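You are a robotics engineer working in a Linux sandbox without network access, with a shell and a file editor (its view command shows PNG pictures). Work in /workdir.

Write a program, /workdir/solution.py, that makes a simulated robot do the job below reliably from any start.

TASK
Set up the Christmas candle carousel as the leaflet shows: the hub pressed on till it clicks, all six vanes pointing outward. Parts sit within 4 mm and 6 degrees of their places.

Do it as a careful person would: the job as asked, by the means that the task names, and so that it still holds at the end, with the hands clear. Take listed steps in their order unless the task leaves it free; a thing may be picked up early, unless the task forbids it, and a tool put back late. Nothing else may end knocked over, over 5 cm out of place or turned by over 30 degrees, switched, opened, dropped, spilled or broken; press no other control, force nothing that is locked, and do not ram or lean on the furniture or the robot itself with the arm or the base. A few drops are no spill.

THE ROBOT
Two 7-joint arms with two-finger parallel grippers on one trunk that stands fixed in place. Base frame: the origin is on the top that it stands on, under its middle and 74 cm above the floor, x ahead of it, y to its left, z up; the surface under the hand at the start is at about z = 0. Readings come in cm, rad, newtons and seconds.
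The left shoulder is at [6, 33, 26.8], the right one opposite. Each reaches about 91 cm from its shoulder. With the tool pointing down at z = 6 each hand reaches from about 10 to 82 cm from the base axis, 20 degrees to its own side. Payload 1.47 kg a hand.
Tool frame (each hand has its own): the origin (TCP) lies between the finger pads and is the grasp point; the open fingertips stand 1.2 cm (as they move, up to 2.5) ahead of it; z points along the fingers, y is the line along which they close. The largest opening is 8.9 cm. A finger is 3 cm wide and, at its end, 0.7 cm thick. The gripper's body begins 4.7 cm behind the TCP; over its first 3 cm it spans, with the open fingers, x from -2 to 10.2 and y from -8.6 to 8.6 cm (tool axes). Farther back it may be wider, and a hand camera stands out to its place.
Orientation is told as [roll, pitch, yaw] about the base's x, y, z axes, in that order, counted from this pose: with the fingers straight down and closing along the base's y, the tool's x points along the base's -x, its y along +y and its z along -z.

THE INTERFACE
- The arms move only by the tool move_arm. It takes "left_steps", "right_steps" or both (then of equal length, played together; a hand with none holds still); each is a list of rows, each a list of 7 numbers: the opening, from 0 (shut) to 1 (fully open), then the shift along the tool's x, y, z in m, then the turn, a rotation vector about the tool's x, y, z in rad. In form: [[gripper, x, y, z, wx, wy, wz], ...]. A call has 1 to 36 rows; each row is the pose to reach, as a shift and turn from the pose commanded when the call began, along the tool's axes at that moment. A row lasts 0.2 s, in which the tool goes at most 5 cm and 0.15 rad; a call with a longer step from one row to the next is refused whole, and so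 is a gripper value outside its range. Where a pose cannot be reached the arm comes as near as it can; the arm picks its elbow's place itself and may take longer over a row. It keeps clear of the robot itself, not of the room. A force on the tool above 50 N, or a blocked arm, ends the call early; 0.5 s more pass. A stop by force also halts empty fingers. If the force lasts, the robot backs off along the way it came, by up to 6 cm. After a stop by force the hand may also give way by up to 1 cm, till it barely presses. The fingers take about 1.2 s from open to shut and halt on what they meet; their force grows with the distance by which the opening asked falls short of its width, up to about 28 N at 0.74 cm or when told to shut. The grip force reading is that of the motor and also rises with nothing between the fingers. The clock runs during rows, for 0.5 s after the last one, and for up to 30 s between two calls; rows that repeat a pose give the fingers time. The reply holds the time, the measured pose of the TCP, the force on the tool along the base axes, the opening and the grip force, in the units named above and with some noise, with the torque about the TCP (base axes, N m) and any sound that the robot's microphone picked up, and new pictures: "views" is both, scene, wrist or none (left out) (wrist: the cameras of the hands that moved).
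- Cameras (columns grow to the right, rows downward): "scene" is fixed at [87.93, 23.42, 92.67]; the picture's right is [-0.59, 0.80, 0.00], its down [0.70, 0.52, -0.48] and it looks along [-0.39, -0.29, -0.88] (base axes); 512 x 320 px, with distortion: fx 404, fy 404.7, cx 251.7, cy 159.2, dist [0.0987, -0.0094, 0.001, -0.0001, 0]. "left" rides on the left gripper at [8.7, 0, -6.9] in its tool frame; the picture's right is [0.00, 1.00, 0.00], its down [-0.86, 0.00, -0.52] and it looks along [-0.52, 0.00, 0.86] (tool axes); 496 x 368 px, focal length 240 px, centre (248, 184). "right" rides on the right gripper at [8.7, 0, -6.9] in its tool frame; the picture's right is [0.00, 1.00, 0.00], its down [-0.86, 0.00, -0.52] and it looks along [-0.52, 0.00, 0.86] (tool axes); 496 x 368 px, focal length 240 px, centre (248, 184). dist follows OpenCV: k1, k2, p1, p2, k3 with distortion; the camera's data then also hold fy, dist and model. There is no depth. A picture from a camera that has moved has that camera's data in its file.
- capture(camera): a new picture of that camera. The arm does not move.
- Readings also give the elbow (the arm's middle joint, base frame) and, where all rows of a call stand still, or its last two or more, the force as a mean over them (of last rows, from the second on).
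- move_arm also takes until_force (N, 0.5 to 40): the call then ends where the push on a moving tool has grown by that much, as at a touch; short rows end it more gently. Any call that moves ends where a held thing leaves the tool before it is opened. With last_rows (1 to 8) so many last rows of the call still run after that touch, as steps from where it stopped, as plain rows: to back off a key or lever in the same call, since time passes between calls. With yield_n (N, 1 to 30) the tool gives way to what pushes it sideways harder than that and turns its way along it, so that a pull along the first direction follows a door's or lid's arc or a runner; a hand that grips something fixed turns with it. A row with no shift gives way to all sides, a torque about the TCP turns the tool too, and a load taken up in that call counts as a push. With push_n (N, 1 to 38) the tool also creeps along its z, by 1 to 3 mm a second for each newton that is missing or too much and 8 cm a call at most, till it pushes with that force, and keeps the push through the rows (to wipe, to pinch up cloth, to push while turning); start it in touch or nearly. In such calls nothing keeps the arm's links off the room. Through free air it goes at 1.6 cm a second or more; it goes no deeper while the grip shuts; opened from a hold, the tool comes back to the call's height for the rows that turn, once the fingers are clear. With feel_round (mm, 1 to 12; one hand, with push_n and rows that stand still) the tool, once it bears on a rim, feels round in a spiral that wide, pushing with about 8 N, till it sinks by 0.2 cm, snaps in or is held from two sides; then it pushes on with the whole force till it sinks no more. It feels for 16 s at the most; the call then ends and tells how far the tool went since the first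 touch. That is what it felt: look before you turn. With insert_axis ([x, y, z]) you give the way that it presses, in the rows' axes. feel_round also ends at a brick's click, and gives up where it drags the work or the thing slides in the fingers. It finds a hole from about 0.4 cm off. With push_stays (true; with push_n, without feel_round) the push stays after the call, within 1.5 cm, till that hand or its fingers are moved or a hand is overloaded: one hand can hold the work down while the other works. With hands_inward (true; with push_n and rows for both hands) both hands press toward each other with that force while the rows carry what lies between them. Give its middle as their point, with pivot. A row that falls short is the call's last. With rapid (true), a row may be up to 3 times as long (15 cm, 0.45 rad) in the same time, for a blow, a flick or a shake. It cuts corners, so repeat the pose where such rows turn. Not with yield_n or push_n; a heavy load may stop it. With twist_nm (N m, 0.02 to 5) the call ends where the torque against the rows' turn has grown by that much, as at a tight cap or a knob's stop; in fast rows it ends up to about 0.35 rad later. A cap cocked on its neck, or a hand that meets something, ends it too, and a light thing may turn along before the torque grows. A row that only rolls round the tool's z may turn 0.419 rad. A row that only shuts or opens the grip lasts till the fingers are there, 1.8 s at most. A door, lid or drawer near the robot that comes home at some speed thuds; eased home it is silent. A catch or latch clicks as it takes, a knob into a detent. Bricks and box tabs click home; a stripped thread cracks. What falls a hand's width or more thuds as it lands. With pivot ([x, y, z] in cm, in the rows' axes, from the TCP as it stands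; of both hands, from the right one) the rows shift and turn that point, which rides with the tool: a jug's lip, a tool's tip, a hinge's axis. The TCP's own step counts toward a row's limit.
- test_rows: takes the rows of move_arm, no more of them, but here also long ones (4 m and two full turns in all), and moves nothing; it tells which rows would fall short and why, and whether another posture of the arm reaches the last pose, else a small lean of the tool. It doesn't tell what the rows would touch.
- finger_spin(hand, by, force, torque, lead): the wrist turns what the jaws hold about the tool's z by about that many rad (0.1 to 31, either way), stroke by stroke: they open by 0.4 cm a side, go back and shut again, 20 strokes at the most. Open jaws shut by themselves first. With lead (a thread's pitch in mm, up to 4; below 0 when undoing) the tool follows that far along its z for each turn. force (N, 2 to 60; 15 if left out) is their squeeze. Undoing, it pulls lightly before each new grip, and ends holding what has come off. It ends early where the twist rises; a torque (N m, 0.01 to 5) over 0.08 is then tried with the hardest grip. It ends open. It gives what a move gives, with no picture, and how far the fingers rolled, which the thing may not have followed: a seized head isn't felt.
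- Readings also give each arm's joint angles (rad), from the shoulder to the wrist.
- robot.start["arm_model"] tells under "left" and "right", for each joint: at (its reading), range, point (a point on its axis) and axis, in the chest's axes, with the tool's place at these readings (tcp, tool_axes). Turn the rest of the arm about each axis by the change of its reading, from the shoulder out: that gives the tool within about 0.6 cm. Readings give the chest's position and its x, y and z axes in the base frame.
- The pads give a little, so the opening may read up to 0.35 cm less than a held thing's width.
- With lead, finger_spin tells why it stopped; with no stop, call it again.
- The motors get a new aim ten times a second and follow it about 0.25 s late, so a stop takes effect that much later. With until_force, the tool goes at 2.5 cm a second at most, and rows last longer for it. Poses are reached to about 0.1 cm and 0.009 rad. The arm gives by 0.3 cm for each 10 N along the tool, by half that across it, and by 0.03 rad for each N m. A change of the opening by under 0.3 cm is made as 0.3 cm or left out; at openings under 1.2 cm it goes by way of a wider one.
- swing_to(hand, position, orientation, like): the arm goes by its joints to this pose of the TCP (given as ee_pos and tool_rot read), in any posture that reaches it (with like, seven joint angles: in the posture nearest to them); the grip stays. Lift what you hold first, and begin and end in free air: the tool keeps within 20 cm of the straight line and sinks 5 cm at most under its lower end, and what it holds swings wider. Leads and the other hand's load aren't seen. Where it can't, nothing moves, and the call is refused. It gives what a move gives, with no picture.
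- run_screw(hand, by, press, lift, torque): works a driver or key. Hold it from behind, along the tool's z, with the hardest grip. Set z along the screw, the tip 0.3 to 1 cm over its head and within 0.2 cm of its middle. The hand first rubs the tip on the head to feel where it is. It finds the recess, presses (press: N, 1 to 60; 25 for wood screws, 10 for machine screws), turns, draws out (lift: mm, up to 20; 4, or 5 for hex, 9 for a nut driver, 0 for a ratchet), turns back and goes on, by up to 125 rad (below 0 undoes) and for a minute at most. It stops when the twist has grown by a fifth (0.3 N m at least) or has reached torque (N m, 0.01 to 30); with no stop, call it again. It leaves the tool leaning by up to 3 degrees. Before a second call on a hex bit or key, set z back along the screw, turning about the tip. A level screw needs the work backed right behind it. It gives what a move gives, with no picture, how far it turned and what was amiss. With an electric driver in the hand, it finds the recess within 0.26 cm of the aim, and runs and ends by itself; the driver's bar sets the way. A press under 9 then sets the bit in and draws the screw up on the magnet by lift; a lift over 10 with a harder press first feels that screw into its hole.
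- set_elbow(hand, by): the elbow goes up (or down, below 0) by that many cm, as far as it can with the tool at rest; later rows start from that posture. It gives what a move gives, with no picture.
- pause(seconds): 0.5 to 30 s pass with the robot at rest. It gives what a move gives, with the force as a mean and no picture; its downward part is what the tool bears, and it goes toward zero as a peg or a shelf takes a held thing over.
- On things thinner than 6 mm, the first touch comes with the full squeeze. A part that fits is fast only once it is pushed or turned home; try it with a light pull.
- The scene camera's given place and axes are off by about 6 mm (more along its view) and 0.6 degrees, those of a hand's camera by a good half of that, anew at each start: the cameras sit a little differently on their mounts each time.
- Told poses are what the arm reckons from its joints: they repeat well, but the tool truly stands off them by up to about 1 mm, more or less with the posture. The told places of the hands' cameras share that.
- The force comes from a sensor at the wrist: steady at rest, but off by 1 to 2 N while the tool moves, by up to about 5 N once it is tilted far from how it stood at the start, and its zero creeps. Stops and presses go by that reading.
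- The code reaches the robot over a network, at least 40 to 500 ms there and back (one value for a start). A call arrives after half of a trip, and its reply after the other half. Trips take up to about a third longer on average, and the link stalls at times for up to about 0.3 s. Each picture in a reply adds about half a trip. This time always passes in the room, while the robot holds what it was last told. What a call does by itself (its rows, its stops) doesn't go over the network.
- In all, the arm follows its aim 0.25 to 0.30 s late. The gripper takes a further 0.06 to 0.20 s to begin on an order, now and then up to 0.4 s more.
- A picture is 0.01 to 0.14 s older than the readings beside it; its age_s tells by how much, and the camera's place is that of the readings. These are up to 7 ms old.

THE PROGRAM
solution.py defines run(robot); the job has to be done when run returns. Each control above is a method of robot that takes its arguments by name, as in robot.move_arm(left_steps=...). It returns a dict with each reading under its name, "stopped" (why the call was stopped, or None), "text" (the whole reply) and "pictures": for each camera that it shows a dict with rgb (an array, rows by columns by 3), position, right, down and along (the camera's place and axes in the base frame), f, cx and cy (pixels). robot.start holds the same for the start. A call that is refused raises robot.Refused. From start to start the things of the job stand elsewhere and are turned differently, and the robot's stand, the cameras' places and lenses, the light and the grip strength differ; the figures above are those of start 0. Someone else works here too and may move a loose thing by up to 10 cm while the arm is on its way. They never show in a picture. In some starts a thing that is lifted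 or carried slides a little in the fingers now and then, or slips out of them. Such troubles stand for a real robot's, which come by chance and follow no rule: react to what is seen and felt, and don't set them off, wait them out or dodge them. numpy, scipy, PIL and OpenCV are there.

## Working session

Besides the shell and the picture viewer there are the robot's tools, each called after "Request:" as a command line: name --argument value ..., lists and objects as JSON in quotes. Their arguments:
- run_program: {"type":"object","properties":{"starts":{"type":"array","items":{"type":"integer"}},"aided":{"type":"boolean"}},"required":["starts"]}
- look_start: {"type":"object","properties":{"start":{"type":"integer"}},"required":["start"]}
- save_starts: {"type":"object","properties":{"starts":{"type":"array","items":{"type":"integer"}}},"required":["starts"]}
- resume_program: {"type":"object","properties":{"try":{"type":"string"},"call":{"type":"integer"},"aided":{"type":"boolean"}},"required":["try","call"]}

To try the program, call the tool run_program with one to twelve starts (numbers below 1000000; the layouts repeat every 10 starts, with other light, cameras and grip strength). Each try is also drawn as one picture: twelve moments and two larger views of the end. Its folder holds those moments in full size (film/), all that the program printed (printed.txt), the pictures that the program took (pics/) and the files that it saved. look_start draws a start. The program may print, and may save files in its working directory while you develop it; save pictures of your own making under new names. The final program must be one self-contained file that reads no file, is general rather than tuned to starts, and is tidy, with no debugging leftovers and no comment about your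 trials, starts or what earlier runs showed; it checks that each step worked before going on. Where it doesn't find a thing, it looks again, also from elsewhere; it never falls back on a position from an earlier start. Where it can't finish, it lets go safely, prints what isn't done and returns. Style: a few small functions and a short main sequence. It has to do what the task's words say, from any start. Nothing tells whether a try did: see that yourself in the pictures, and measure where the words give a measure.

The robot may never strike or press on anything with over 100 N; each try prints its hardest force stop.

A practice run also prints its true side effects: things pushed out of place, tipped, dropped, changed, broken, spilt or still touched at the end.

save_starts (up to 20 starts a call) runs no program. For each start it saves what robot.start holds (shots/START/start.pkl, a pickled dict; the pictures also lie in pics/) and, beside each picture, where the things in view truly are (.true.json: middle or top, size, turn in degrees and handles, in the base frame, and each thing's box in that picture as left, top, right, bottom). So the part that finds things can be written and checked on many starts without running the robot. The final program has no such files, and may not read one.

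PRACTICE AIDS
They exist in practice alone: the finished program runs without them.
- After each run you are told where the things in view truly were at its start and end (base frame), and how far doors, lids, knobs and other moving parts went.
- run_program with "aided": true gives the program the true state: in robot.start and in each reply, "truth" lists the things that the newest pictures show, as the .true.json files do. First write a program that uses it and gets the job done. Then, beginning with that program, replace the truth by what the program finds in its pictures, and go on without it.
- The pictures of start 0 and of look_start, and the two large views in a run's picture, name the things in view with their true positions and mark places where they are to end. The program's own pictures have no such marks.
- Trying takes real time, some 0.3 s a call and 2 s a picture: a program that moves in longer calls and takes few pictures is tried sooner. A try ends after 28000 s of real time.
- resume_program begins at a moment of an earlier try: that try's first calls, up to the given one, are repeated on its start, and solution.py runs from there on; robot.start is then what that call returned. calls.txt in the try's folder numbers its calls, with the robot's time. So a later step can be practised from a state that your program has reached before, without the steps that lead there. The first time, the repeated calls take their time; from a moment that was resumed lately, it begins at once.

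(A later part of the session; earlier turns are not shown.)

View /workdir/v/b3.png

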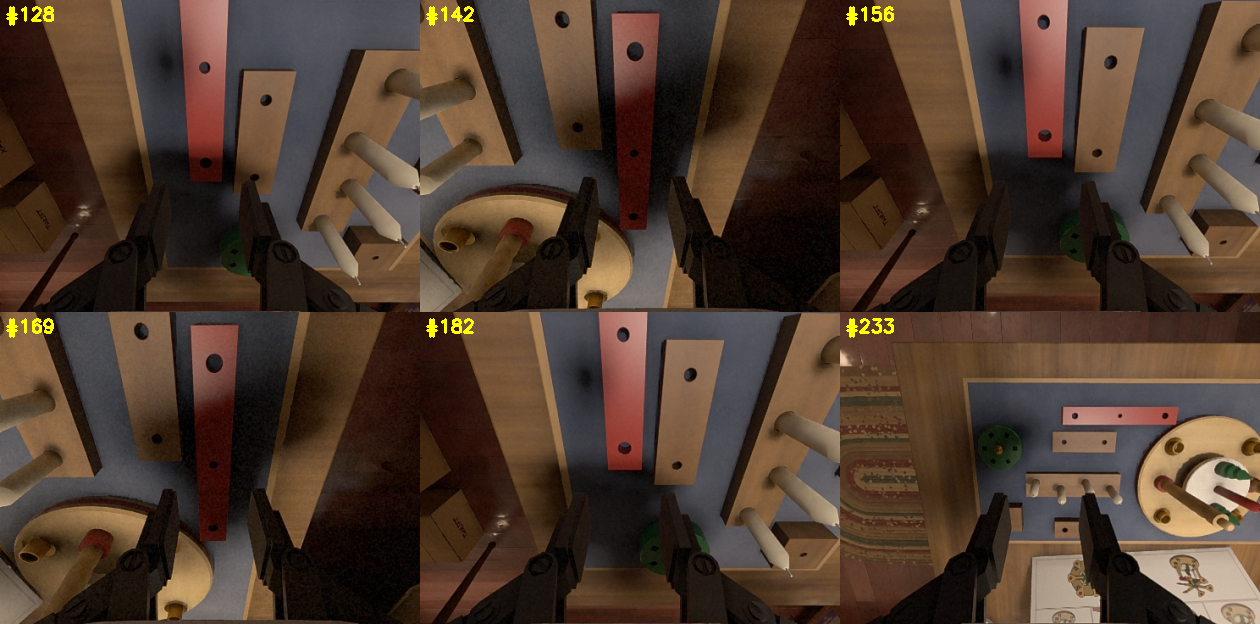

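```bash
cd /workdir && ls && cat build.sh && wc -l src/*.py solution_025.py && diff -r src src_025; cat inject5.py
```

```text
__pycache__
build.sh
dev.py
devhook.py
dv.py
explib.py
extra.py
fake.py
inject.py
inject2.py
inject3.py
inject4.py
inject5.py
m1.py
m2.py
m3.py
m4.py
m5.py
mkresume.py
pics
resume.py
runs
scan.py
shots
slips.py
solution.py
solution_019.py
solution_025.py
src
src_011
src_013
src_014
src_015
src_017
src_018
src_022
src_023
src_025
start0
t_along.py
t_cand.py
t_col.py
t_end.py
t_fall.py
t_fall2.py
t_find.py
t_gap.py
t_hold.py
t_hold2.py
t_hover.py
t_joint.py
t_joint2.py
t_leaf.py
t_leaf2.py
t_mem.py
t_mid.py
t_plan.py
t_rel.py
t_rot.py
t_rot2.py
t_shares.py
t_stat.py
t_survey.py
t_sv.py
t_sv2.py
t_sv3.py
t_vane.py
t_vane2.py
t_vane3.py
tools.py
v
yaws.py
#!/bin/bash
cd /workdir; cat src/*.py > solution.py; for f in "$@"; do cat $f >> solution.py; done; python3 -m py_compile solution.py && wc -l solution.py
    89 src/a_geom.py
   131 src/b_parts.py
   271 src/c_fit.py
   223 src/d_arm.py
   448 src/e_job.py
  1162 solution_025.py
  2324 total
diff -r src/e_job.py src_025/e_job.py
119c119
<     others = {VANE: [(tool_pose(shape.grip, np.pi), 15)], BEAM: [(shift(x) @ usual, 200) for x in (-9.5, 9.5)],
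---
>     others = {VANE: [(tool_pose(shape.grip, np.pi), 15)], BEAM: [(shift(x) @ usual, 200) for x in (-8.2, 8.2)],


# ---- test only: the beam is first laid close beside the tree rack
def assemble(bench):
    base = bench.base
    turntable = install(bench, TURNTABLE, base, [seat_at(TURNTABLE, 0, 0, 4.3)])
    install(bench, TREE, turntable, [seat_at(TREE, x, y, 3.15, np.arctan2(-y, -x)) for x, y in TREE_HOLES])
    install(bench, PILLAR, base, [seat_at(PILLAR, x, y, 3.47, np.arctan2(-y, -x)) for x, y in SOCKETS])
    rng = np.random.default_rng(int(abs(np.sum(bench.robot.start['left_joint angles'])) * 1000))
    seats = [upright((0, 0, 15.27), TURN / 4)]
    beam = bench.loose(BEAM)[0]
    home = beam.home
    beam.home = shift(rng.uniform(-2.8, -2.4), rng.uniform(-7, -5.2)) @ home
    beam.failed = [shift(y=y) @ beam.pose @ tool_pose(BEAM.grip, 0) for y in (0, 9.5)]
    part, arm, seat = plan(bench, BEAM, base, seats)
    fit_one(bench, arm, part, base, seat)
    print('Trying (test): beam laid at', beam.pose[:3, 3].round(1))
    beam.home = home
    install(bench, BEAM, base, seats)
    raise Trouble('TEST ends here')
```

```bash
cd /workdir && cat src/a_geom.py src/b_*.py
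```

```text
"""Assembles the candle carousel in the leaflet's order.

Lengths are in cm. A pose is a 4 x 4 matrix. Parts are found by colour, measured by fitting
their outlines to the hand cameras' pictures, and seated by touch.
"""
from itertools import product

import cv2
import numpy as np
from scipy.spatial import ConvexHull
from scipy.spatial.transform import Rotation

rad = np.radians
TURN = 2 * np.pi


# ---------------------------------------------------------------- poses

def pose(at=(0, 0, 0), turn=(0, 0, 0)):
    """Pose from a position and a rotation vector."""
    matrix = np.eye(4)
    matrix[:3, :3] = Rotation.from_rotvec(turn).as_matrix()
    matrix[:3, 3] = at
    return matrix


def upright(at, yaw=0.0):
    return pose(at, (0, 0, yaw))


def shift(x=0.0, y=0.0, z=0.0):
    return pose((x, y, z))


def tool_pose(at, yaw, pitch=0.0, roll=0.0):
    """Pose of a tool, from the angles that the robot reports."""
    return pose(at, Rotation.from_euler("xyz", [roll, pitch, yaw]).as_rotvec()) @ np.diag([-1.0, 1, -1, 1])


def inv(matrix):
    return np.linalg.inv(matrix)


def apply(matrix, points):
    return np.asarray(points, float) @ matrix[:3, :3].T + matrix[:3, 3]


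def distance(first, second):
    return np.linalg.norm((first - second)[:3, 3])


def turn_of(matrix):
    return Rotation.from_matrix(matrix[:3, :3]).as_rotvec()


def angle_between(first, second):
    return np.linalg.norm(turn_of(inv(first) @ second))


def yaw_of(matrix):
    return np.arctan2(matrix[1, 0], matrix[0, 0])


def lean_of(matrix):
    return np.arccos(np.clip(matrix[2, 2], -1, 1))


def wrap(angle, period=TURN):
    return (angle + period / 2) % period - period / 2


def ring(radius, z, x=0.0, y=0.0, count=32):
    angle = np.arange(count) * TURN / count
    return np.column_stack([x + radius * np.cos(angle), y + radius * np.sin(angle), np.full(count, float(z))])


def lathe(*profile, x=0.0, y=0.0):
    """Corners of a round convex solid, from (radius, height) pairs."""
    return np.vstack([ring(radius, z, x, y, 48 if radius > 3 else 20) for radius, z in profile])


def oblong(xs, ys, z):
    return np.array([(xs[0], ys[0], z), (xs[1], ys[0], z), (xs[1], ys[1], z), (xs[0], ys[1], z)], float)


def block(xs, ys, zs):
    return np.vstack([oblong(xs, ys, z) for z in zs])


# ---------------------------------------------------------------- the parts

# Ranges, each with the lower and upper bounds of log(red / green) and log(green / blue).
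COLOURS = {"wood": [((0.18, 0.40), (0.50, 0.80))], "mat": [((-0.20, -0.30), (0.12, 0.08))],
           "red": [((0.52, -0.20), (2.50, 0.90))], "green": [((-2.00, 0.20), (-0.05, 2.00))],
           "ivory": [((0.08, 0.14), (0.32, 0.38))],
           "glossy red": [((0.25, -0.20), (0.90, 0.28)), ((0.90, -0.20), (2.50, 0.55))]}


class Solid:
    """A convex body that shows an outline and hides what lies behind it."""

    def __init__(self, corners):
        self.corners = corners
        self.planes = np.unique(ConvexHull(corners).equations.round(5), axis=0)

    def hides(self, eye, points, margin=-0.04):
        height = self.planes[:, :3] @ eye + self.planes[:, 3] - margin
        slope = (points - eye) @ self.planes[:, :3].T
        crossing = -height / np.where(np.abs(slope) < 1e-9, 1e-9, slope)
        enter = np.where(slope < 0, crossing, 0).max(axis=1)
        leave = np.where(slope >= 0, crossing, 1).min(axis=1)
        return enter < np.minimum(leave, 1)


class Shape:
    """A kind of part, with its origin at its foot.

    marks: rims and holes on its faces. probes: (colour, least share, points) by which it is searched for.
    period: the turn after which it looks the same, 0 if it is round. rest: height of its foot in the kit.
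    grip, width, lean: where the TCP goes, the width there, and the tool's pitch.
    depth: how far it goes into or over its seat.
    """

    def __init__(self, name, solids, marks, probes, period, rest, spacing, step=0.3,
                 grip=None, width=0.0, lean=0.0, depth=0.0, holes=()):
        self.name, self.solids, self.marks = name, [Solid(corners) for corners in solids], marks
        self.probes, self.period, self.rest, self.spacing, self.step = probes, period, rest, spacing, step
        self.grip, self.width, self.lean, self.depth, self.holes = grip, width, lean, depth, holes
        self.points = surface_points(self.solids)
        self.height = self.points[:, 2].max()

    def flat(self, slide, turn):
        """Spreads for a part that stands level."""
        return slide, slide, 0, 0, 0, turn if self.period else 0

    def free(self, slide, rise, tilt, turn):
        return slide, slide, rise, tilt, tilt, turn if self.period else 0


def surface_points(solids):
    """Corners, with points between them on the solids that have few."""
    clouds = [solid.corners for solid in solids]
    between = [(part * cloud[:, None] + (1 - part) * cloud).reshape(-1, 3)
               for cloud in clouds if len(cloud) <= 16 for part in (0.1, 0.2, 0.3, 0.4, 0.5)]
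    return np.unique(np.vstack(clouds + between).round(1), axis=0)


def on_axis(*heights):
    return [(0, 0, z) for z in heights]


ON_MAT = ("mat", 0.2, ring(5, 0, count=12))
SOCKETS = [(0, -7.5), (0, 7.5)]
CUPS = [(x, y) for x in (6.5, -6.5) for y in (-6.5, 6.5)]
BASE = Shape(
    "base",
    [lathe((11.53, 0.2), (11.53, 1.7), (11.25, 2.1)), lathe((1.38, 2.1), (1.38, 4.3))]
    + [lathe((1.38, 2.1), (1.38, 3.47), x=x, y=y) for x, y in SOCKETS]
    + [lathe((r, low), (r, high), x=x, y=y) for x, y in CUPS for r, low, high in ((1.59, 2.1, 2.3), (0.95, 2.3, 3.66))],
    [ring(1.38, 4.3), ring(0.38, 4.3, count=12)] + [ring(r, 3.47, x, y, 16) for x, y in SOCKETS for r in (1.38, 0.53)],
    [("red", 0.3, [(dx, y, 3.4) for _, y in SOCKETS for dx in (-1, 1)]),
     ("wood", 0.6, ring(10, 2.1, count=6)), ("mat", 0.4, ring(13, 0, count=12))],
    period=np.pi, rest=1.0, spacing=10, step=0.6)

TREE_HOLES = [(3.56, 0), (-3.56, 0)]
TURNTABLE = Shape(
    "turntable",
    [lathe((5.2, 2.22), (5.2, 3.15)), lathe((0.65, 3.15), (0.65, 9.95), (0.4, 10.3)),
     lathe((0.3, 10.3), (0.3, 17.2), (0.2, 17.4)), lathe((0.2, 0), (0.3, 0.2), (0.3, 2.22))],
    [ring(5.2, 3.15, count=48)] + [ring(0.36, 3.15, x, y, 12) for x, y in TREE_HOLES],
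    [("red", 0.5, on_axis(6, 8.5)), ("ivory", 0.5, ring(4.4, 3.15, count=8))],
    period=np.pi, rest=1.3, spacing=6, grip=(0, 0, 15.0), width=0.6, depth=2.2,
    holes=[(x, y, 3.15) for x, y in TREE_HOLES])

TREE = Shape(
    "tree",
    [lathe((1.19, 0.82), (1.19, 2.0)), lathe((1.22, 2.0), (0.77, 3.05)), lathe((1.03, 3.05), (0.52, 4.2)),
     lathe((0.77, 4.2), (0.05, 5.82)), lathe((0.25, 0), (0.32, 0.15), (0.32, 0.82))], [],
    [("green", 0.7, on_axis(1.5, 2.5, 3.5, 4.5)), ON_MAT],
    period=0, rest=1.4, spacing=2.4, grip=(-0.5, 0, 3.85), width=2.4, lean=rad(-22), depth=0.82)

PILLAR = Shape(
    "pillar",
    [lathe((0.4, 0), (0.5, 0.2), (0.5, 1.3)), lathe((0.89, 1.3), (0.89, 2.3)), lathe((0.87, 3.2), (0.87, 11)),
     lathe((0.89, 12.2), (0.89, 13.1)), lathe((0.5, 13.1), (0.5, 14.25), (0.35, 14.5))], [ring(0.89, 13.1, count=16)],
    [("wood", 0.75, on_axis(3, 6, 9, 11, 13)), ON_MAT],
    period=0, rest=1.4, spacing=3, grip=(0, 0, 12.3), width=1.8, depth=1.3)

BEAM = Shape(
    "beam", [block((-9.5, 9.5), (-1.4, 1.4), (0, 1.4))],
    [oblong((-9.5, 9.5), (-1.4, 1.4), 1.4)]
    + [ring(r, 1.4, x, 0, 12) for r, x in ((0.52, -7.5), (0.35, 0), (0.52, 7.5))],
    [("glossy red", 0.6, [(x, 0, 1.4) for x in xs]) for xs in ((-8.6, 8.6), (-5.5, -2, 2, 5.5))],
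    period=np.pi, rest=1.0, spacing=4, step=0.5, grip=(0, 0, 2.8), width=2.8, depth=4.2)

CANDLE = Shape(
    "candle", [lathe((0.6, 0), (0.69, 0.15), (0.69, 6.48), (0.2, 7.22))], [],
    [("ivory", 0.6, on_axis(3, 4.2, 5.4, 6.5)), ON_MAT],
    period=0, rest=1.0, spacing=2, grip=(-0.4, 0, 6.2), width=1.4, lean=rad(-12), depth=1.65)

VANE_HOLES = [upright((0, 0, 0), k * TURN / 6) @ shift(2.6) for k in range(6)]
HUB = Shape(
    "hub", [lathe((3.75, 0), (3.75, 2)), lathe((0.73, 2), (0.73, 3.17), (0.33, 3.78))],
    [ring(3.75, 2, count=48)] + [apply(hole, oblong((-0.365, 0.365), (-0.365, 0.365), 2)) for hole in VANE_HOLES],
    [("green", 0.6, ring(3.3, 2, count=6))],
    period=TURN / 6, rest=1.0, spacing=5, step=0.4, grip=(0, 0, 2.6), width=7.5, depth=1.5,
    holes=[apply(hole, (0, 0, 2)) for hole in VANE_HOLES])

BLADE = pose((0, 0, 1.87), (-0.42, 0, 0))
BLADE_EDGE = [(4.82, 0.87), (9.12, 3.3), (10.35, 2.14), (10.85, 0.2)]
VANE = Shape(
    "vane",
    [block((-0.34, 0.34), (-0.34, 0.34), (0, 1.32)), block((-0.57, 5.12), (-0.58, 0.58), (1.32, 2.48)),
     apply(BLADE, [(x, side * y, z) for x, y in BLADE_EDGE for side in (-1, 1) for z in (-0.12, 0.15)])],
    [oblong((-0.57, 5.12), (-0.58, 0.58), 2.48), apply(BLADE, ring(1.03, 0.15, 8.58, 0, 20))],
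    [("red", 0.5, apply(BLADE, [(8.58, 0, 0.15)])),
     ("wood", 0.8, np.vstack([apply(BLADE, ring(1.7, 0.15, 8.5, 0, 6)), [(x, 0, 2.48) for x in (0, 2, 4, 5.5)]]))],
    period=TURN, rest=2.3, spacing=5, step=0.4, grip=(1.5, 0, 4.1), width=1.2, depth=1.32)
```

```bash
cd /workdir && cat src/c_*.py
```

```text
# ---------------------------------------------------------------- measuring

def finger_solids(gap):
    tip = 2.5 - 1.3 * (gap / 8.9) ** 3
    return [Solid(block((-1.6, 1.6), sorted((side * inner, side * outer)), zs))
            for side in (-1, 1)
            for inner, outer, zs in ((gap / 2, gap / 2 + 0.9, (-4, tip)), (gap / 2, gap / 2 + 2.6, (-6, tip - 3)))]


class View:
    """One picture. `mount` corrects the camera's told pose and is shared by all views of a hand."""

    def __init__(self, picture, mount, tool=None, gap=8.9):
        self.picture, self.mount, self.tool = picture, mount, tool
        self.fingers = [] if tool is None else finger_solids(gap)
        axes = np.column_stack([picture[name] for name in ("right", "down", "along")])
        self.told = pose(picture["position"], Rotation.from_matrix(axes).as_rotvec())
        self.rgb = cv2.GaussianBlur(np.asarray(picture["rgb"], np.float32), (0, 0), 0.7)
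        self.slopes = [cv2.Sobel(self.rgb, -1, dx, 1 - dx, scale=0.125) for dx in (1, 0)]
        self.hue = -np.diff(np.log(self.rgb + 3), axis=2)
        self.clear = np.pad(np.ones(np.array(self.rgb.shape[:2]) - 4, np.float32), 2)
        for finger in self.fingers:
            corners = self.project(apply(tool, finger.corners)).astype(np.int32)
            cv2.fillConvexPoly(self.clear, cv2.convexHull(corners), 0)

    def camera(self):
        return self.told @ pose(self.mount[:3], self.mount[3:])

    def project(self, points):
        local = apply(inv(self.camera()), points)
        flat = local[..., :2] / np.maximum(local[..., 2:], 0.5)
        lens = self.picture
        if "dist" in lens:
            square = np.minimum((flat ** 2).sum(axis=-1, keepdims=True), 2)
            flat = flat * (1 + lens["dist"][0] * square + lens["dist"][1] * square ** 2)
        return flat * (lens["f"], lens.get("fy", lens["f"])) + (lens["cx"] - 0.5, lens["cy"] - 0.5)

    def shows(self, points):
        """Which points lie inside the picture and are not behind the fingers."""
        pixels = self.project(points)
        seen = ((pixels > 4) & (pixels < np.array(self.rgb.shape[1::-1]) - 5)).all(axis=1)
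        for finger in self.fingers:
            into = inv(self.tool)
            seen &= ~finger.hides(apply(into, self.camera()[:3, 3]), apply(into, points), 0.05)
        return seen

    def likeness(self, pixels, colour):
        """From 0 to 1: how well these pixels have the colour."""
        hue = sample(self.hue, pixels)
        outside = np.min([np.maximum(low - hue, hue - high).max(axis=-1) for low, high in COLOURS[colour]], axis=0)
        return np.clip(1 - outside / 0.08, 0, 1)

    def edge_strength(self, pixels, normals):
        """Colour step across the normals at these pixels."""
        dx, dy = (sample(image, pixels) for image in self.slopes)
        nx, ny = normals[..., :1], normals[..., 1:]
        across, along = np.linalg.norm(dx * nx + dy * ny, axis=-1), np.linalg.norm(dx * ny - dy * nx, axis=-1)
        return np.maximum(across - 0.5 * along, 0)

    def edge_weight(self, pixels, strength):
        """From 0 to 1: how far a step of this strength stands out of the grain."""
        grain = 1.4 + 0.045 * sample(self.rgb, pixels).mean(axis=-1)
        return strength ** 2 / (strength ** 2 + grain ** 2)


def sample(image, pixels):
    flat = pixels.reshape(-1, 1, 2).astype(np.float32)
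    values = [cv2.remap(image, flat[i:i + 30000], None, cv2.INTER_LINEAR, borderMode=cv2.BORDER_REPLICATE)
              for i in range(0, len(flat), 30000)]
    return np.concatenate(values).reshape(pixels.shape[:-1] + image.shape[2:])


def hidden(view, points, bodies, margin=0.1):
    """Which points lie behind one of the bodies, given as (shape, pose) and grown by the margin."""
    behind = np.zeros(len(points), bool)
    for shape, where in bodies:
        eye, local = apply(inv(where), view.camera()[:3, 3]), apply(inv(where), points)
        for solid in shape.solids:
            behind |= solid.hides(eye, local, margin)
    return behind


def outline(view, shape, where, others=()):
    """Visible points on the shape's edges (in its own frame) and their normals in the picture."""
    loops = [solid.corners[cv2.convexHull(view.project(apply(where, solid.corners)).astype(np.float32),
                                          returnPoints=False)[:, 0]] for solid in shape.solids] + shape.marks
    starts, ends = np.vstack(loops), np.vstack([np.roll(loop, -1, axis=0) for loop in loops])
    run = view.project(apply(where, ends)) - view.project(apply(where, starts))
    length = np.linalg.norm(run, axis=1) + 1e-6
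    count = np.clip(np.round(length / 2.5), 1, 60).astype(int)
    edge = np.repeat(np.arange(len(count)), count)
    part = np.concatenate([(np.arange(n) + 0.5) / n for n in count])[:, None]
    points = starts[edge] + part * (ends - starts)[edge]
    normals = (run[:, ::-1] * (1, -1) / length[:, None])[edge]
    placed = apply(where, points)
    seen = (view.shows(placed) & (length[edge] > 0.5)
            & ~hidden(view, placed, [(shape, where)], -0.04) & ~hidden(view, placed, others))
    return points[seen], normals[seen]


def nearest_edges(view, pixels, normals, reach):
    """For each outline point the best edge along its normal: its offset in pixels and a weight."""
    steps = np.arange(-reach - 0.5, reach + 0.6, 0.5)
    strength = view.edge_strength(pixels[:, None] + steps[:, None] * normals[:, None], normals[:, None])
    middle = strength[:, 1:-1]
    peaks = (middle >= strength[:, :-2]) & (middle > strength[:, 2:])
    best = 1 + np.argmax(peaks * np.sqrt(middle) * np.exp(-(steps[1:-1] / reach) ** 2), axis=1)
    before, at, after = (strength[np.arange(len(best)), best + k] for k in (-1, 0, 1))
    offset = steps[best] + np.clip(0.25 * (before - after) / np.minimum(before - 2 * at + after, -1e-6), -0.5, 0.5)
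    return offset, peaks.any(axis=1) * view.edge_weight(pixels, at)


NARROW = (5, 4, 3, 2, 2, 1.5)  # how far edges are looked for in each round of a fit, in pixels
WIDE = (14, 11, 8, 6) + NARROW[1:]


def adjust(sights, values, spreads, reaches=NARROW):
    """Fits `values` so that outlines lie on edges; `spreads` says how far each is trusted to be off.

    sights(values) lists (view, shape, pose, others). Returns the values and the share of edges found.
    """
    values, spreads = np.array(values, float), np.array(spreads, float)
    first, free, share = values.copy(), np.flatnonzero(spreads), 0.0
    for reach in reaches:
        edges = [outline(*sight) for sight in sights(values)]

        def across(trial):
            return np.concatenate([(view.project(apply(where, points)) * normals).sum(axis=1)
                                   for (view, _, where, _), (points, normals) in zip(sights(trial), edges)])

        found = [nearest_edges(view, view.project(apply(where, points)), normals, reach)
                 for (view, _, where, _), (points, normals) in zip(sights(values), edges) if len(points)]
        if sum(len(offset) for offset, _ in found) < 12:
            return first, 0.0
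        offset, weight = (np.concatenate(column) for column in zip(*found))
        slope = np.column_stack([(across(values + 1e-3 * spreads * (np.arange(len(values)) == i)) - across(values))
                                 / 1e-3 for i in free])
        moved, step, miss = (values - first)[free] / spreads[free], np.zeros(len(free)), offset
        for _ in range(4):
            trust = 0.3 * weight / (1 + (miss / (0.3 * reach)) ** 2)
            step = np.linalg.solve(slope.T * trust @ slope + np.eye(len(free)), slope.T * trust @ offset - moved)
            miss = offset - slope @ step
        values[free] += step * spreads[free]
        share = np.mean(weight * (np.abs(miss) < 0.9))
    sights(values)
    return values, share


def refine(shape, views, where, spreads, others=(), about=None, **options):
    """Improves a pose. `spreads` are three shifts and three turns in the frame `about` (default: its own)."""
    about = where if about is None else about
    rest = inv(about) @ where

    def moved(values):
        return about @ pose(values[:3], values[3:]) @ rest

    values, share = adjust(lambda values: [(view, shape, moved(values), others) for view in views],
                           np.zeros(6), spreads, **options)
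    return moved(values), share


def best_fit(fits):
    return max(fits, key=lambda fit: fit[1])


def turn_to_holes(view, where, holes, others, reach):
    """Turns a pose about its axis, by up to `reach`, till the holes lie on the darkest spots."""
    def darkness(turned):
        middles = apply(turned, holes)
        shown = view.shows(middles) & ~hidden(view, middles, others)
        rings = (view.project(middles[:, None] + ring(radius, 0, count=10)) for radius in (0.17, 0.6))
        inside, outside = (np.log(3 + sample(view.rgb, pixels).mean(axis=2)) for pixels in rings)
        return (shown * (np.percentile(outside, 30, axis=1) - inside.mean(axis=1))).sum()

    return max((where @ upright((0, 0, 0), yaw) for yaw in np.arange(-reach, reach, rad(1))), key=darkness)


# ---------------------------------------------------------------- finding

def placed_points(spots, points):
    """Points of a shape for each of the spots (x, y, z, yaw)."""
    cos, sin = np.cos(spots[:, 3:]), np.sin(spots[:, 3:])
    x, y, z = np.transpose(points)
    return spots[:, None, :3] + np.stack([cos * x - sin * y, sin * x + cos * y, z + 0 * cos], axis=-1)


def colour_scores(views, colour, points):
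    """For each row of points, the share that has the colour."""
    total, seen = 0, 0
    for view in views:
        pixels = view.project(points)
        clear = sample(view.clear, pixels)
        total, seen = total + (clear * view.likeness(pixels, colour)).sum(axis=1), seen + clear.sum(axis=1)
    return total / np.maximum(seen, points.shape[1])


def edge_scores(views, spots, shape):
    """How well the outline meets edges at each spot; spots that lie close together share one outline."""
    total, seen = np.zeros(len(spots)), np.zeros(len(spots))
    tiles = np.unique(np.round(spots / (6, 6, 1, 0.4)), axis=0, return_inverse=True)[1].ravel()
    for members in (np.flatnonzero(tiles == tile) for tile in range(tiles.max() + 1)):
        middle = spots[members].mean(axis=0)
        for view in views:
            points, normals = outline(view, shape, upright(middle[:3], middle[3]))
            if len(points) > 8:
                every = 1 + len(points) // 60
                pixels = view.project(placed_points(spots[members], points[::every]))
                strength = view.edge_strength(pixels, normals[::every])
                total[members] += every * view.edge_weight(pixels, strength).sum(axis=1)
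                seen[members] += len(points)
    return total / np.maximum(seen, 40)


def coloured_spots(shape, views, around, reach):
    """Rows of x, y, z, yaw and a score for the places that have the shape's colours."""
    xs, ys = (around[i] + np.arange(-reach[i], reach[i], shape.step) for i in (0, 1))
    for yaw in np.arange(0, shape.period - 0.01, rad(6)) if shape.period else [0.0]:
        spots = np.stack(np.meshgrid(xs, ys, shape.rest, yaw, 1.0), axis=-1).reshape(-1, 5)
        for colour, least, points in shape.probes:
            if len(spots):
                score = colour_scores(views, colour, placed_points(spots[:, :4], points))
                spots[:, 4] *= score
                spots = spots[score > least]
        yield spots


def search(shape, views, around, reach, count=1):
    """Poses of up to `count` parts of this shape that stand within `reach` (x, y) of a point, best first."""
    spots, colours = np.hsplit(np.vstack(list(coloured_spots(shape, views, around, reach))), [4])
    if not len(spots):
        return []
    scores, fits, found = colours.ravel() ** 0.5 * edge_scores(views, spots, shape), [], []
    for _ in range(4 * count + 3):
        if not scores.any():
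            break
        best = spots[np.argmax(scores)]
        where, share = refine(shape, views, upright(best[:3], best[3]), shape.flat(0.4, 0.08))
        colour = np.prod([colour_scores(views, name, apply(where, points)[None]) for name, _, points in shape.probes])
        fits += [(share * colour, where)] if share > 0.3 else []
        scores[np.linalg.norm(spots[:, :2] - best[:2], axis=1) < 0.4 * shape.spacing] = 0
    for _, where in sorted(fits, key=lambda fit: -fit[0]):
        if all(distance(where, other) > shape.spacing for other in found):
            found.append(where)
    return found[:count]


def search_fallen(shape, views, around, reach):
    """The best fit of a part that lies tilted or on top of something.

    Random poses are sifted by their colours and scattered anew, round after round; the best are fitted to the edges.
    """
    random, middle = np.random.default_rng(0), np.array([0, 0, shape.height / 3])
    low, high = np.array([(*around - reach, 1.5, -1.2, -1.2, -np.pi), (*around + reach, 10, 1.2, 1.2, np.pi)])
    tries = random.uniform(low, high, (300000, 6))
    for scatter in np.geomspace(1.5, 0.3, 8):
        turns = (Rotation.from_rotvec(tries[:, 3:] * (1, 1, 0)) * Rotation.from_rotvec(tries[:, 3:] * (0, 0, 1)))
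        axes, scores = turns.as_matrix().transpose(0, 2, 1), np.exp(-0.1 * np.hypot(tries[:, 3], tries[:, 4]))
        for colour, _, points in shape.probes:
            scores *= 0.05 + colour_scores(views, colour, (points - middle) @ axes + tries[:, None, :3])
        best = np.argsort(-scores)[:3000]
        poses = [pose(tries[i, :3], turns[i].as_rotvec()) @ shift(*-middle) for i in best[:1000:50]]
        noise = random.normal(size=(10, len(best), 6)) * scatter * (1, 1, 1, 0.2, 0.2, 0.2)
        tries = np.clip(np.vstack([tries[best], *(tries[best] + noise)]), low, high)
    where, _ = best_fit(refine(shape, views, where, shape.free(0.8, 0.8, 0.2, 0.2), about=where @ shift(*middle),
                               reaches=WIDE) for where in poses)
    where, share = refine(shape, views, where, shape.free(0.3, 0.3, 0.08, 0.08))
    if shape.holes:  # round to the fingers, which can then close along a level line
        where = where @ upright((0, 0, 0), np.arctan2(where[2, 1], where[2, 0]))
    return where, share
```

```bash
cd /workdir && cat src/d_*.py
```

```text
# ---------------------------------------------------------------- moving

FINGERTIP = 2.55  # from the TCP, when shut
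WRIST = (0, 0, -24.7)  # in the tool's frame


class Trouble(Exception):
    """A step did not go as planned."""


class Part:
    def __init__(self, shape, where):
        self.shape, self.pose, self.seated = shape, where, False
        self.carried = []  # the parts that are seated on this one
        self.grip = None  # the tool's pose for taking it, in its own frame
        self.home = self.origin = where  # where it was first seen, and where it was last taken from
        self.failed = []  # grasps that did not work where it now is

    def move(self, where):
        for part in self.carried:
            part.move(where @ inv(self.pose) @ part.pose)
        self.pose = where

    def grasp(self, back=0.0):
        """The tool's pose for taking it, drawn `back` along the part's axis."""
        return self.pose @ shift(z=back) @ self.grip


def raised(where, height):
    return shift(z=height) @ where


def heading(tool):
    return np.arctan2(-tool[0, 1], tool[1, 1])


def blend(start, end, part, swing=0.0):
    """The pose `part` of the way from start to end, going `swing` round the vertical on the way."""
    rest = turn_of(inv(upright((0, 0, 0), swing) @ start) @ end)
    between = upright((0, 0, 0), swing * part) @ start @ pose(turn=rest * part)
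    between[:3, 3] = (1 - part) * start[:3, 3] + part * end[:3, 3]
    return between


def line(start, end, step):
    count = int(np.ceil(max(distance(start, end) / step, angle_between(start, end) / 0.13, 1)))
    return [blend(start, end, k / count) for k in range(1, count + 1)]


def gripper_points(gap):
    """The lowest points of the fingers, their links, the body and the camera, in the tool's frame."""
    half = gap / 2
    fingers = [(x, side * y, z) for x in (-1.6, 0, 1.6) for side in (-1, 1)
               for y, z in ((half, 2.5), (half + 0.8, 2.5), (half + 2.2, -0.3), (half + 4.2, -2.5))]
    body = [(x, y, z) for xs, half_width, z in (((-2.5, 3), 4.7, -4.3), ((3, 10.8), 1.4, -6.5), ((-5.8, -2.5), 3, -8.1))
            for x in np.linspace(*xs, 6) for y in np.linspace(-half_width, half_width, 7)]
    return np.vstack([fingers, body])


class Skyline:
    """Map of the heights of parts, each widened by a margin."""

    CORNER, CELL = np.array([0.0, -90.0]), 0.25

    def __init__(self, parts, margin, floor):
        heights = np.full((720, 400), floor, np.float32)
        bodies = [apply(part.pose, solid.corners) for part in parts for solid in part.shape.solids]
        for body in sorted(bodies, key=lambda corners: corners[:, 2].max()):
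            cv2.fillConvexPoly(heights, cv2.convexHull(self.cells(body)), max(floor, float(body[:, 2].max())))
        size = 2 * round(margin / self.CELL) + 1
        self.heights = cv2.dilate(heights, cv2.getStructuringElement(cv2.MORPH_ELLIPSE, (size, size)))

    def cells(self, points):
        return np.round((points[:, :2] - self.CORNER) / self.CELL).astype(np.int32)

    def clearance(self, points):
        column, row = np.clip(self.cells(points), 0, (399, 719)).T
        return (points[:, 2] - self.heights[row, column]).min()


class Arm:
    def __init__(self, robot, side):
        self.robot, self.side, self.sign = robot, side, 1 if side == "left" else -1
        self.shoulder = np.add(robot.start["chest position"], robot.start["arm_model"][side]["point"][0])
        self.mount, self.opening = np.zeros(6), 1.0
        self.load, self.hold = None, None  # the part in the fingers and its pose in the tool's frame
        self.sounds = []
        self.read(robot.start)
        self.command = self.pose  # rows count from the commanded pose, which the readings scatter about

    def read(self, reply):
        self.angles = roll, pitch, yaw = reply[self.side + "_tool_rot"]
        self.pose = tool_pose(reply[self.side + "_ee_pos"], yaw, pitch, roll)
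        self.gap, self.force = reply[self.side + "_finger_gap"], np.array(reply[self.side + "_contact_force"])
        self.joints = reply[self.side + "_joint angles"]
        self.sounds += [str(reply["heard"])] if reply.get("heard") else []
        if self.load:
            self.load.move(self.pose @ self.hold)

    def holds(self, shape):
        return abs(self.gap - shape.width) < 0.35

    def clicked(self):
        return any(word in sound for sound in self.sounds for word in ("snap", "click"))

    def look(self):
        return View(self.robot.capture(camera=self.side)["pictures"][self.side], self.mount, self.pose, self.gap)

    def send(self, control, **arguments):
        """Returns whether a touch that was asked for ended the move. Any other stop is trouble."""
        try:
            reply = control(**arguments)
        except self.robot.Refused as refusal:
            raise Trouble(f"a move was refused: {refusal}")
        self.read(reply)
        if reply["stopped"]:
            self.command = self.pose
            if "as much as was asked" not in reply["stopped"]:
                raise Trouble(reply["stopped"])
        return bool(reply["stopped"])

    def call(self, poses, **options):
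        """One call with a row for each pose. Returns whether a touch ended it."""
        steps = [inv(self.command) @ where for where in poses + poses[-1:]]
        rows = [[float(v) for v in (self.opening, *step[:3, 3] / 100, *turn_of(step))] for step in steps]
        force = self.force
        touched = self.send(self.robot.move_arm, **{self.side + "_steps": rows}, **options)
        if touched or "push_n" in options:
            self.command = self.pose
        elif self.force[2] - force[2] > 2:
            self.command = poses[-1]
        else:
            error = distance(self.pose, poses[-1])
            self.command = blend(poses[-1], self.pose, max(0.25, error ** 2 / (error ** 2 + 0.015)))
        return touched

    def follow(self, poses, **options):
        """Goes through the poses. Returns whether a touch that was asked for ended it."""
        while poses:
            turns_far = max(angle_between(self.command, where) for where in poses[:35]) > 2.9
            count = 20 if turns_far else 35
            if self.call(poses[:count], **options):
                return True
            poses = poses[count:]
        return False

    def go(self, target, step=3.0, **options):
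        return self.follow(line(self.command, target, step), **options)

    def reach(self, target, step=1.5):
        """Goes straight to a pose in free air and makes sure of being there."""
        for _ in range(3):
            self.go(target, step)
            if distance(self.pose, target) < 0.15:
                return
        if distance(self.pose, target) > 0.3:
            raise Trouble(f"the {self.side} arm does not reach")

    def set_gap(self, gap):
        self.opening = min(gap / 8.9, 1.0)
        self.follow([self.command])

    def wrist(self, tool):
        """From the shoulder to the wrist."""
        return apply(tool, WRIST) - self.shoulder

    def bearing(self, tool):
        x, y, _ = self.wrist(tool)
        return np.arctan2(y, x)

    def twist(self, tool):
        """The tool's heading, counted from the one at which the last joint is in the middle of its range."""
        return wrap(heading(tool) - np.pi - self.bearing(tool))

    def swing_towards(self, target):
        """The turn round the vertical that keeps the last joint within its range."""
        joint = self.sign * self.joints[6]
        rough = self.twist(target) - joint - wrap(self.twist(self.pose) - joint)
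        return rough + wrap(heading(target) - heading(self.pose) - rough)

    def lift_elbow(self):
        """An elbow that leans aside would wind the shoulder round to its end as the arm stretches."""
        if abs(self.joints[2]) > 0.55:
            self.send(self.robot.set_elbow, hand=self.side, by=15)

    def turn_shoulder(self, target):
        """The right shoulder's housing faces the leaflet when the first joint is below zero.

        With the hand at rest, this turns that joint ahead by what it will lose on the way to the target.
        """
        lack = 0.05 + 0.7 * max(0, self.bearing(self.pose) - self.bearing(target)) - self.joints[0]
        if self.side == "right" and lack > 0:
            like = np.add(self.joints, (lack + 0.15) * np.array([1, 0, -1, 0, 0, 0, 0]))
            self.command = self.pose
            self.send(self.robot.swing_to, hand=self.side, position=self.pose[:3, 3].tolist(),
                      orientation=list(self.angles), like=like.tolist())

    def travel(self, target, parts):
        """Goes up, over whatever stands in the way, and down to the target."""
        self.lift_elbow()
        self.turn_shoulder(target)
        skyline = Skyline([part for part in parts if part is not self.load], margin=2.0, floor=8.5)
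        body = gripper_points(max(self.gap, 8.9 * self.opening))
        if self.load:
            body = np.vstack([body, apply(self.hold, self.load.shape.points)])
        swing = self.swing_towards(target)
        count = int(max(np.linalg.norm((target - self.pose)[:2, 3]) / 1.0, abs(swing) / 0.06,
                        angle_between(self.pose, target) / 0.06)) + 1
        way = [blend(self.pose, target, k / count, swing) for k in range(count + 1)]
        level = np.array([where[2, 3] for where in way])
        need = level + [max(0, 1.5 - skyline.clearance(apply(where, body))) for where in way]
        need = (need - 0.8 * np.abs(np.subtract.outer(range(count + 1), range(count + 1)))).max(axis=1)
        need = np.minimum(np.maximum.accumulate(need), np.maximum.accumulate(need[::-1])[::-1])
        way = [raised(where, lift) for where, lift in zip(way, need - level)]
        way = [self.command] + way[:-1:2] + [way[-1]]
        self.follow([where for start, end in zip(way, way[1:]) for where in line(start, end, 3.2)])
        if distance(way[-1], target) > 0.01 and self.go(target, 0.5, until_force=8):
            self.go(way[-1])
            raise Trouble(f"the {self.side} hand met something on its way down")
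        if distance(self.pose, target) > 1.0:
            raise Trouble(f"the {self.side} arm does not reach")
```

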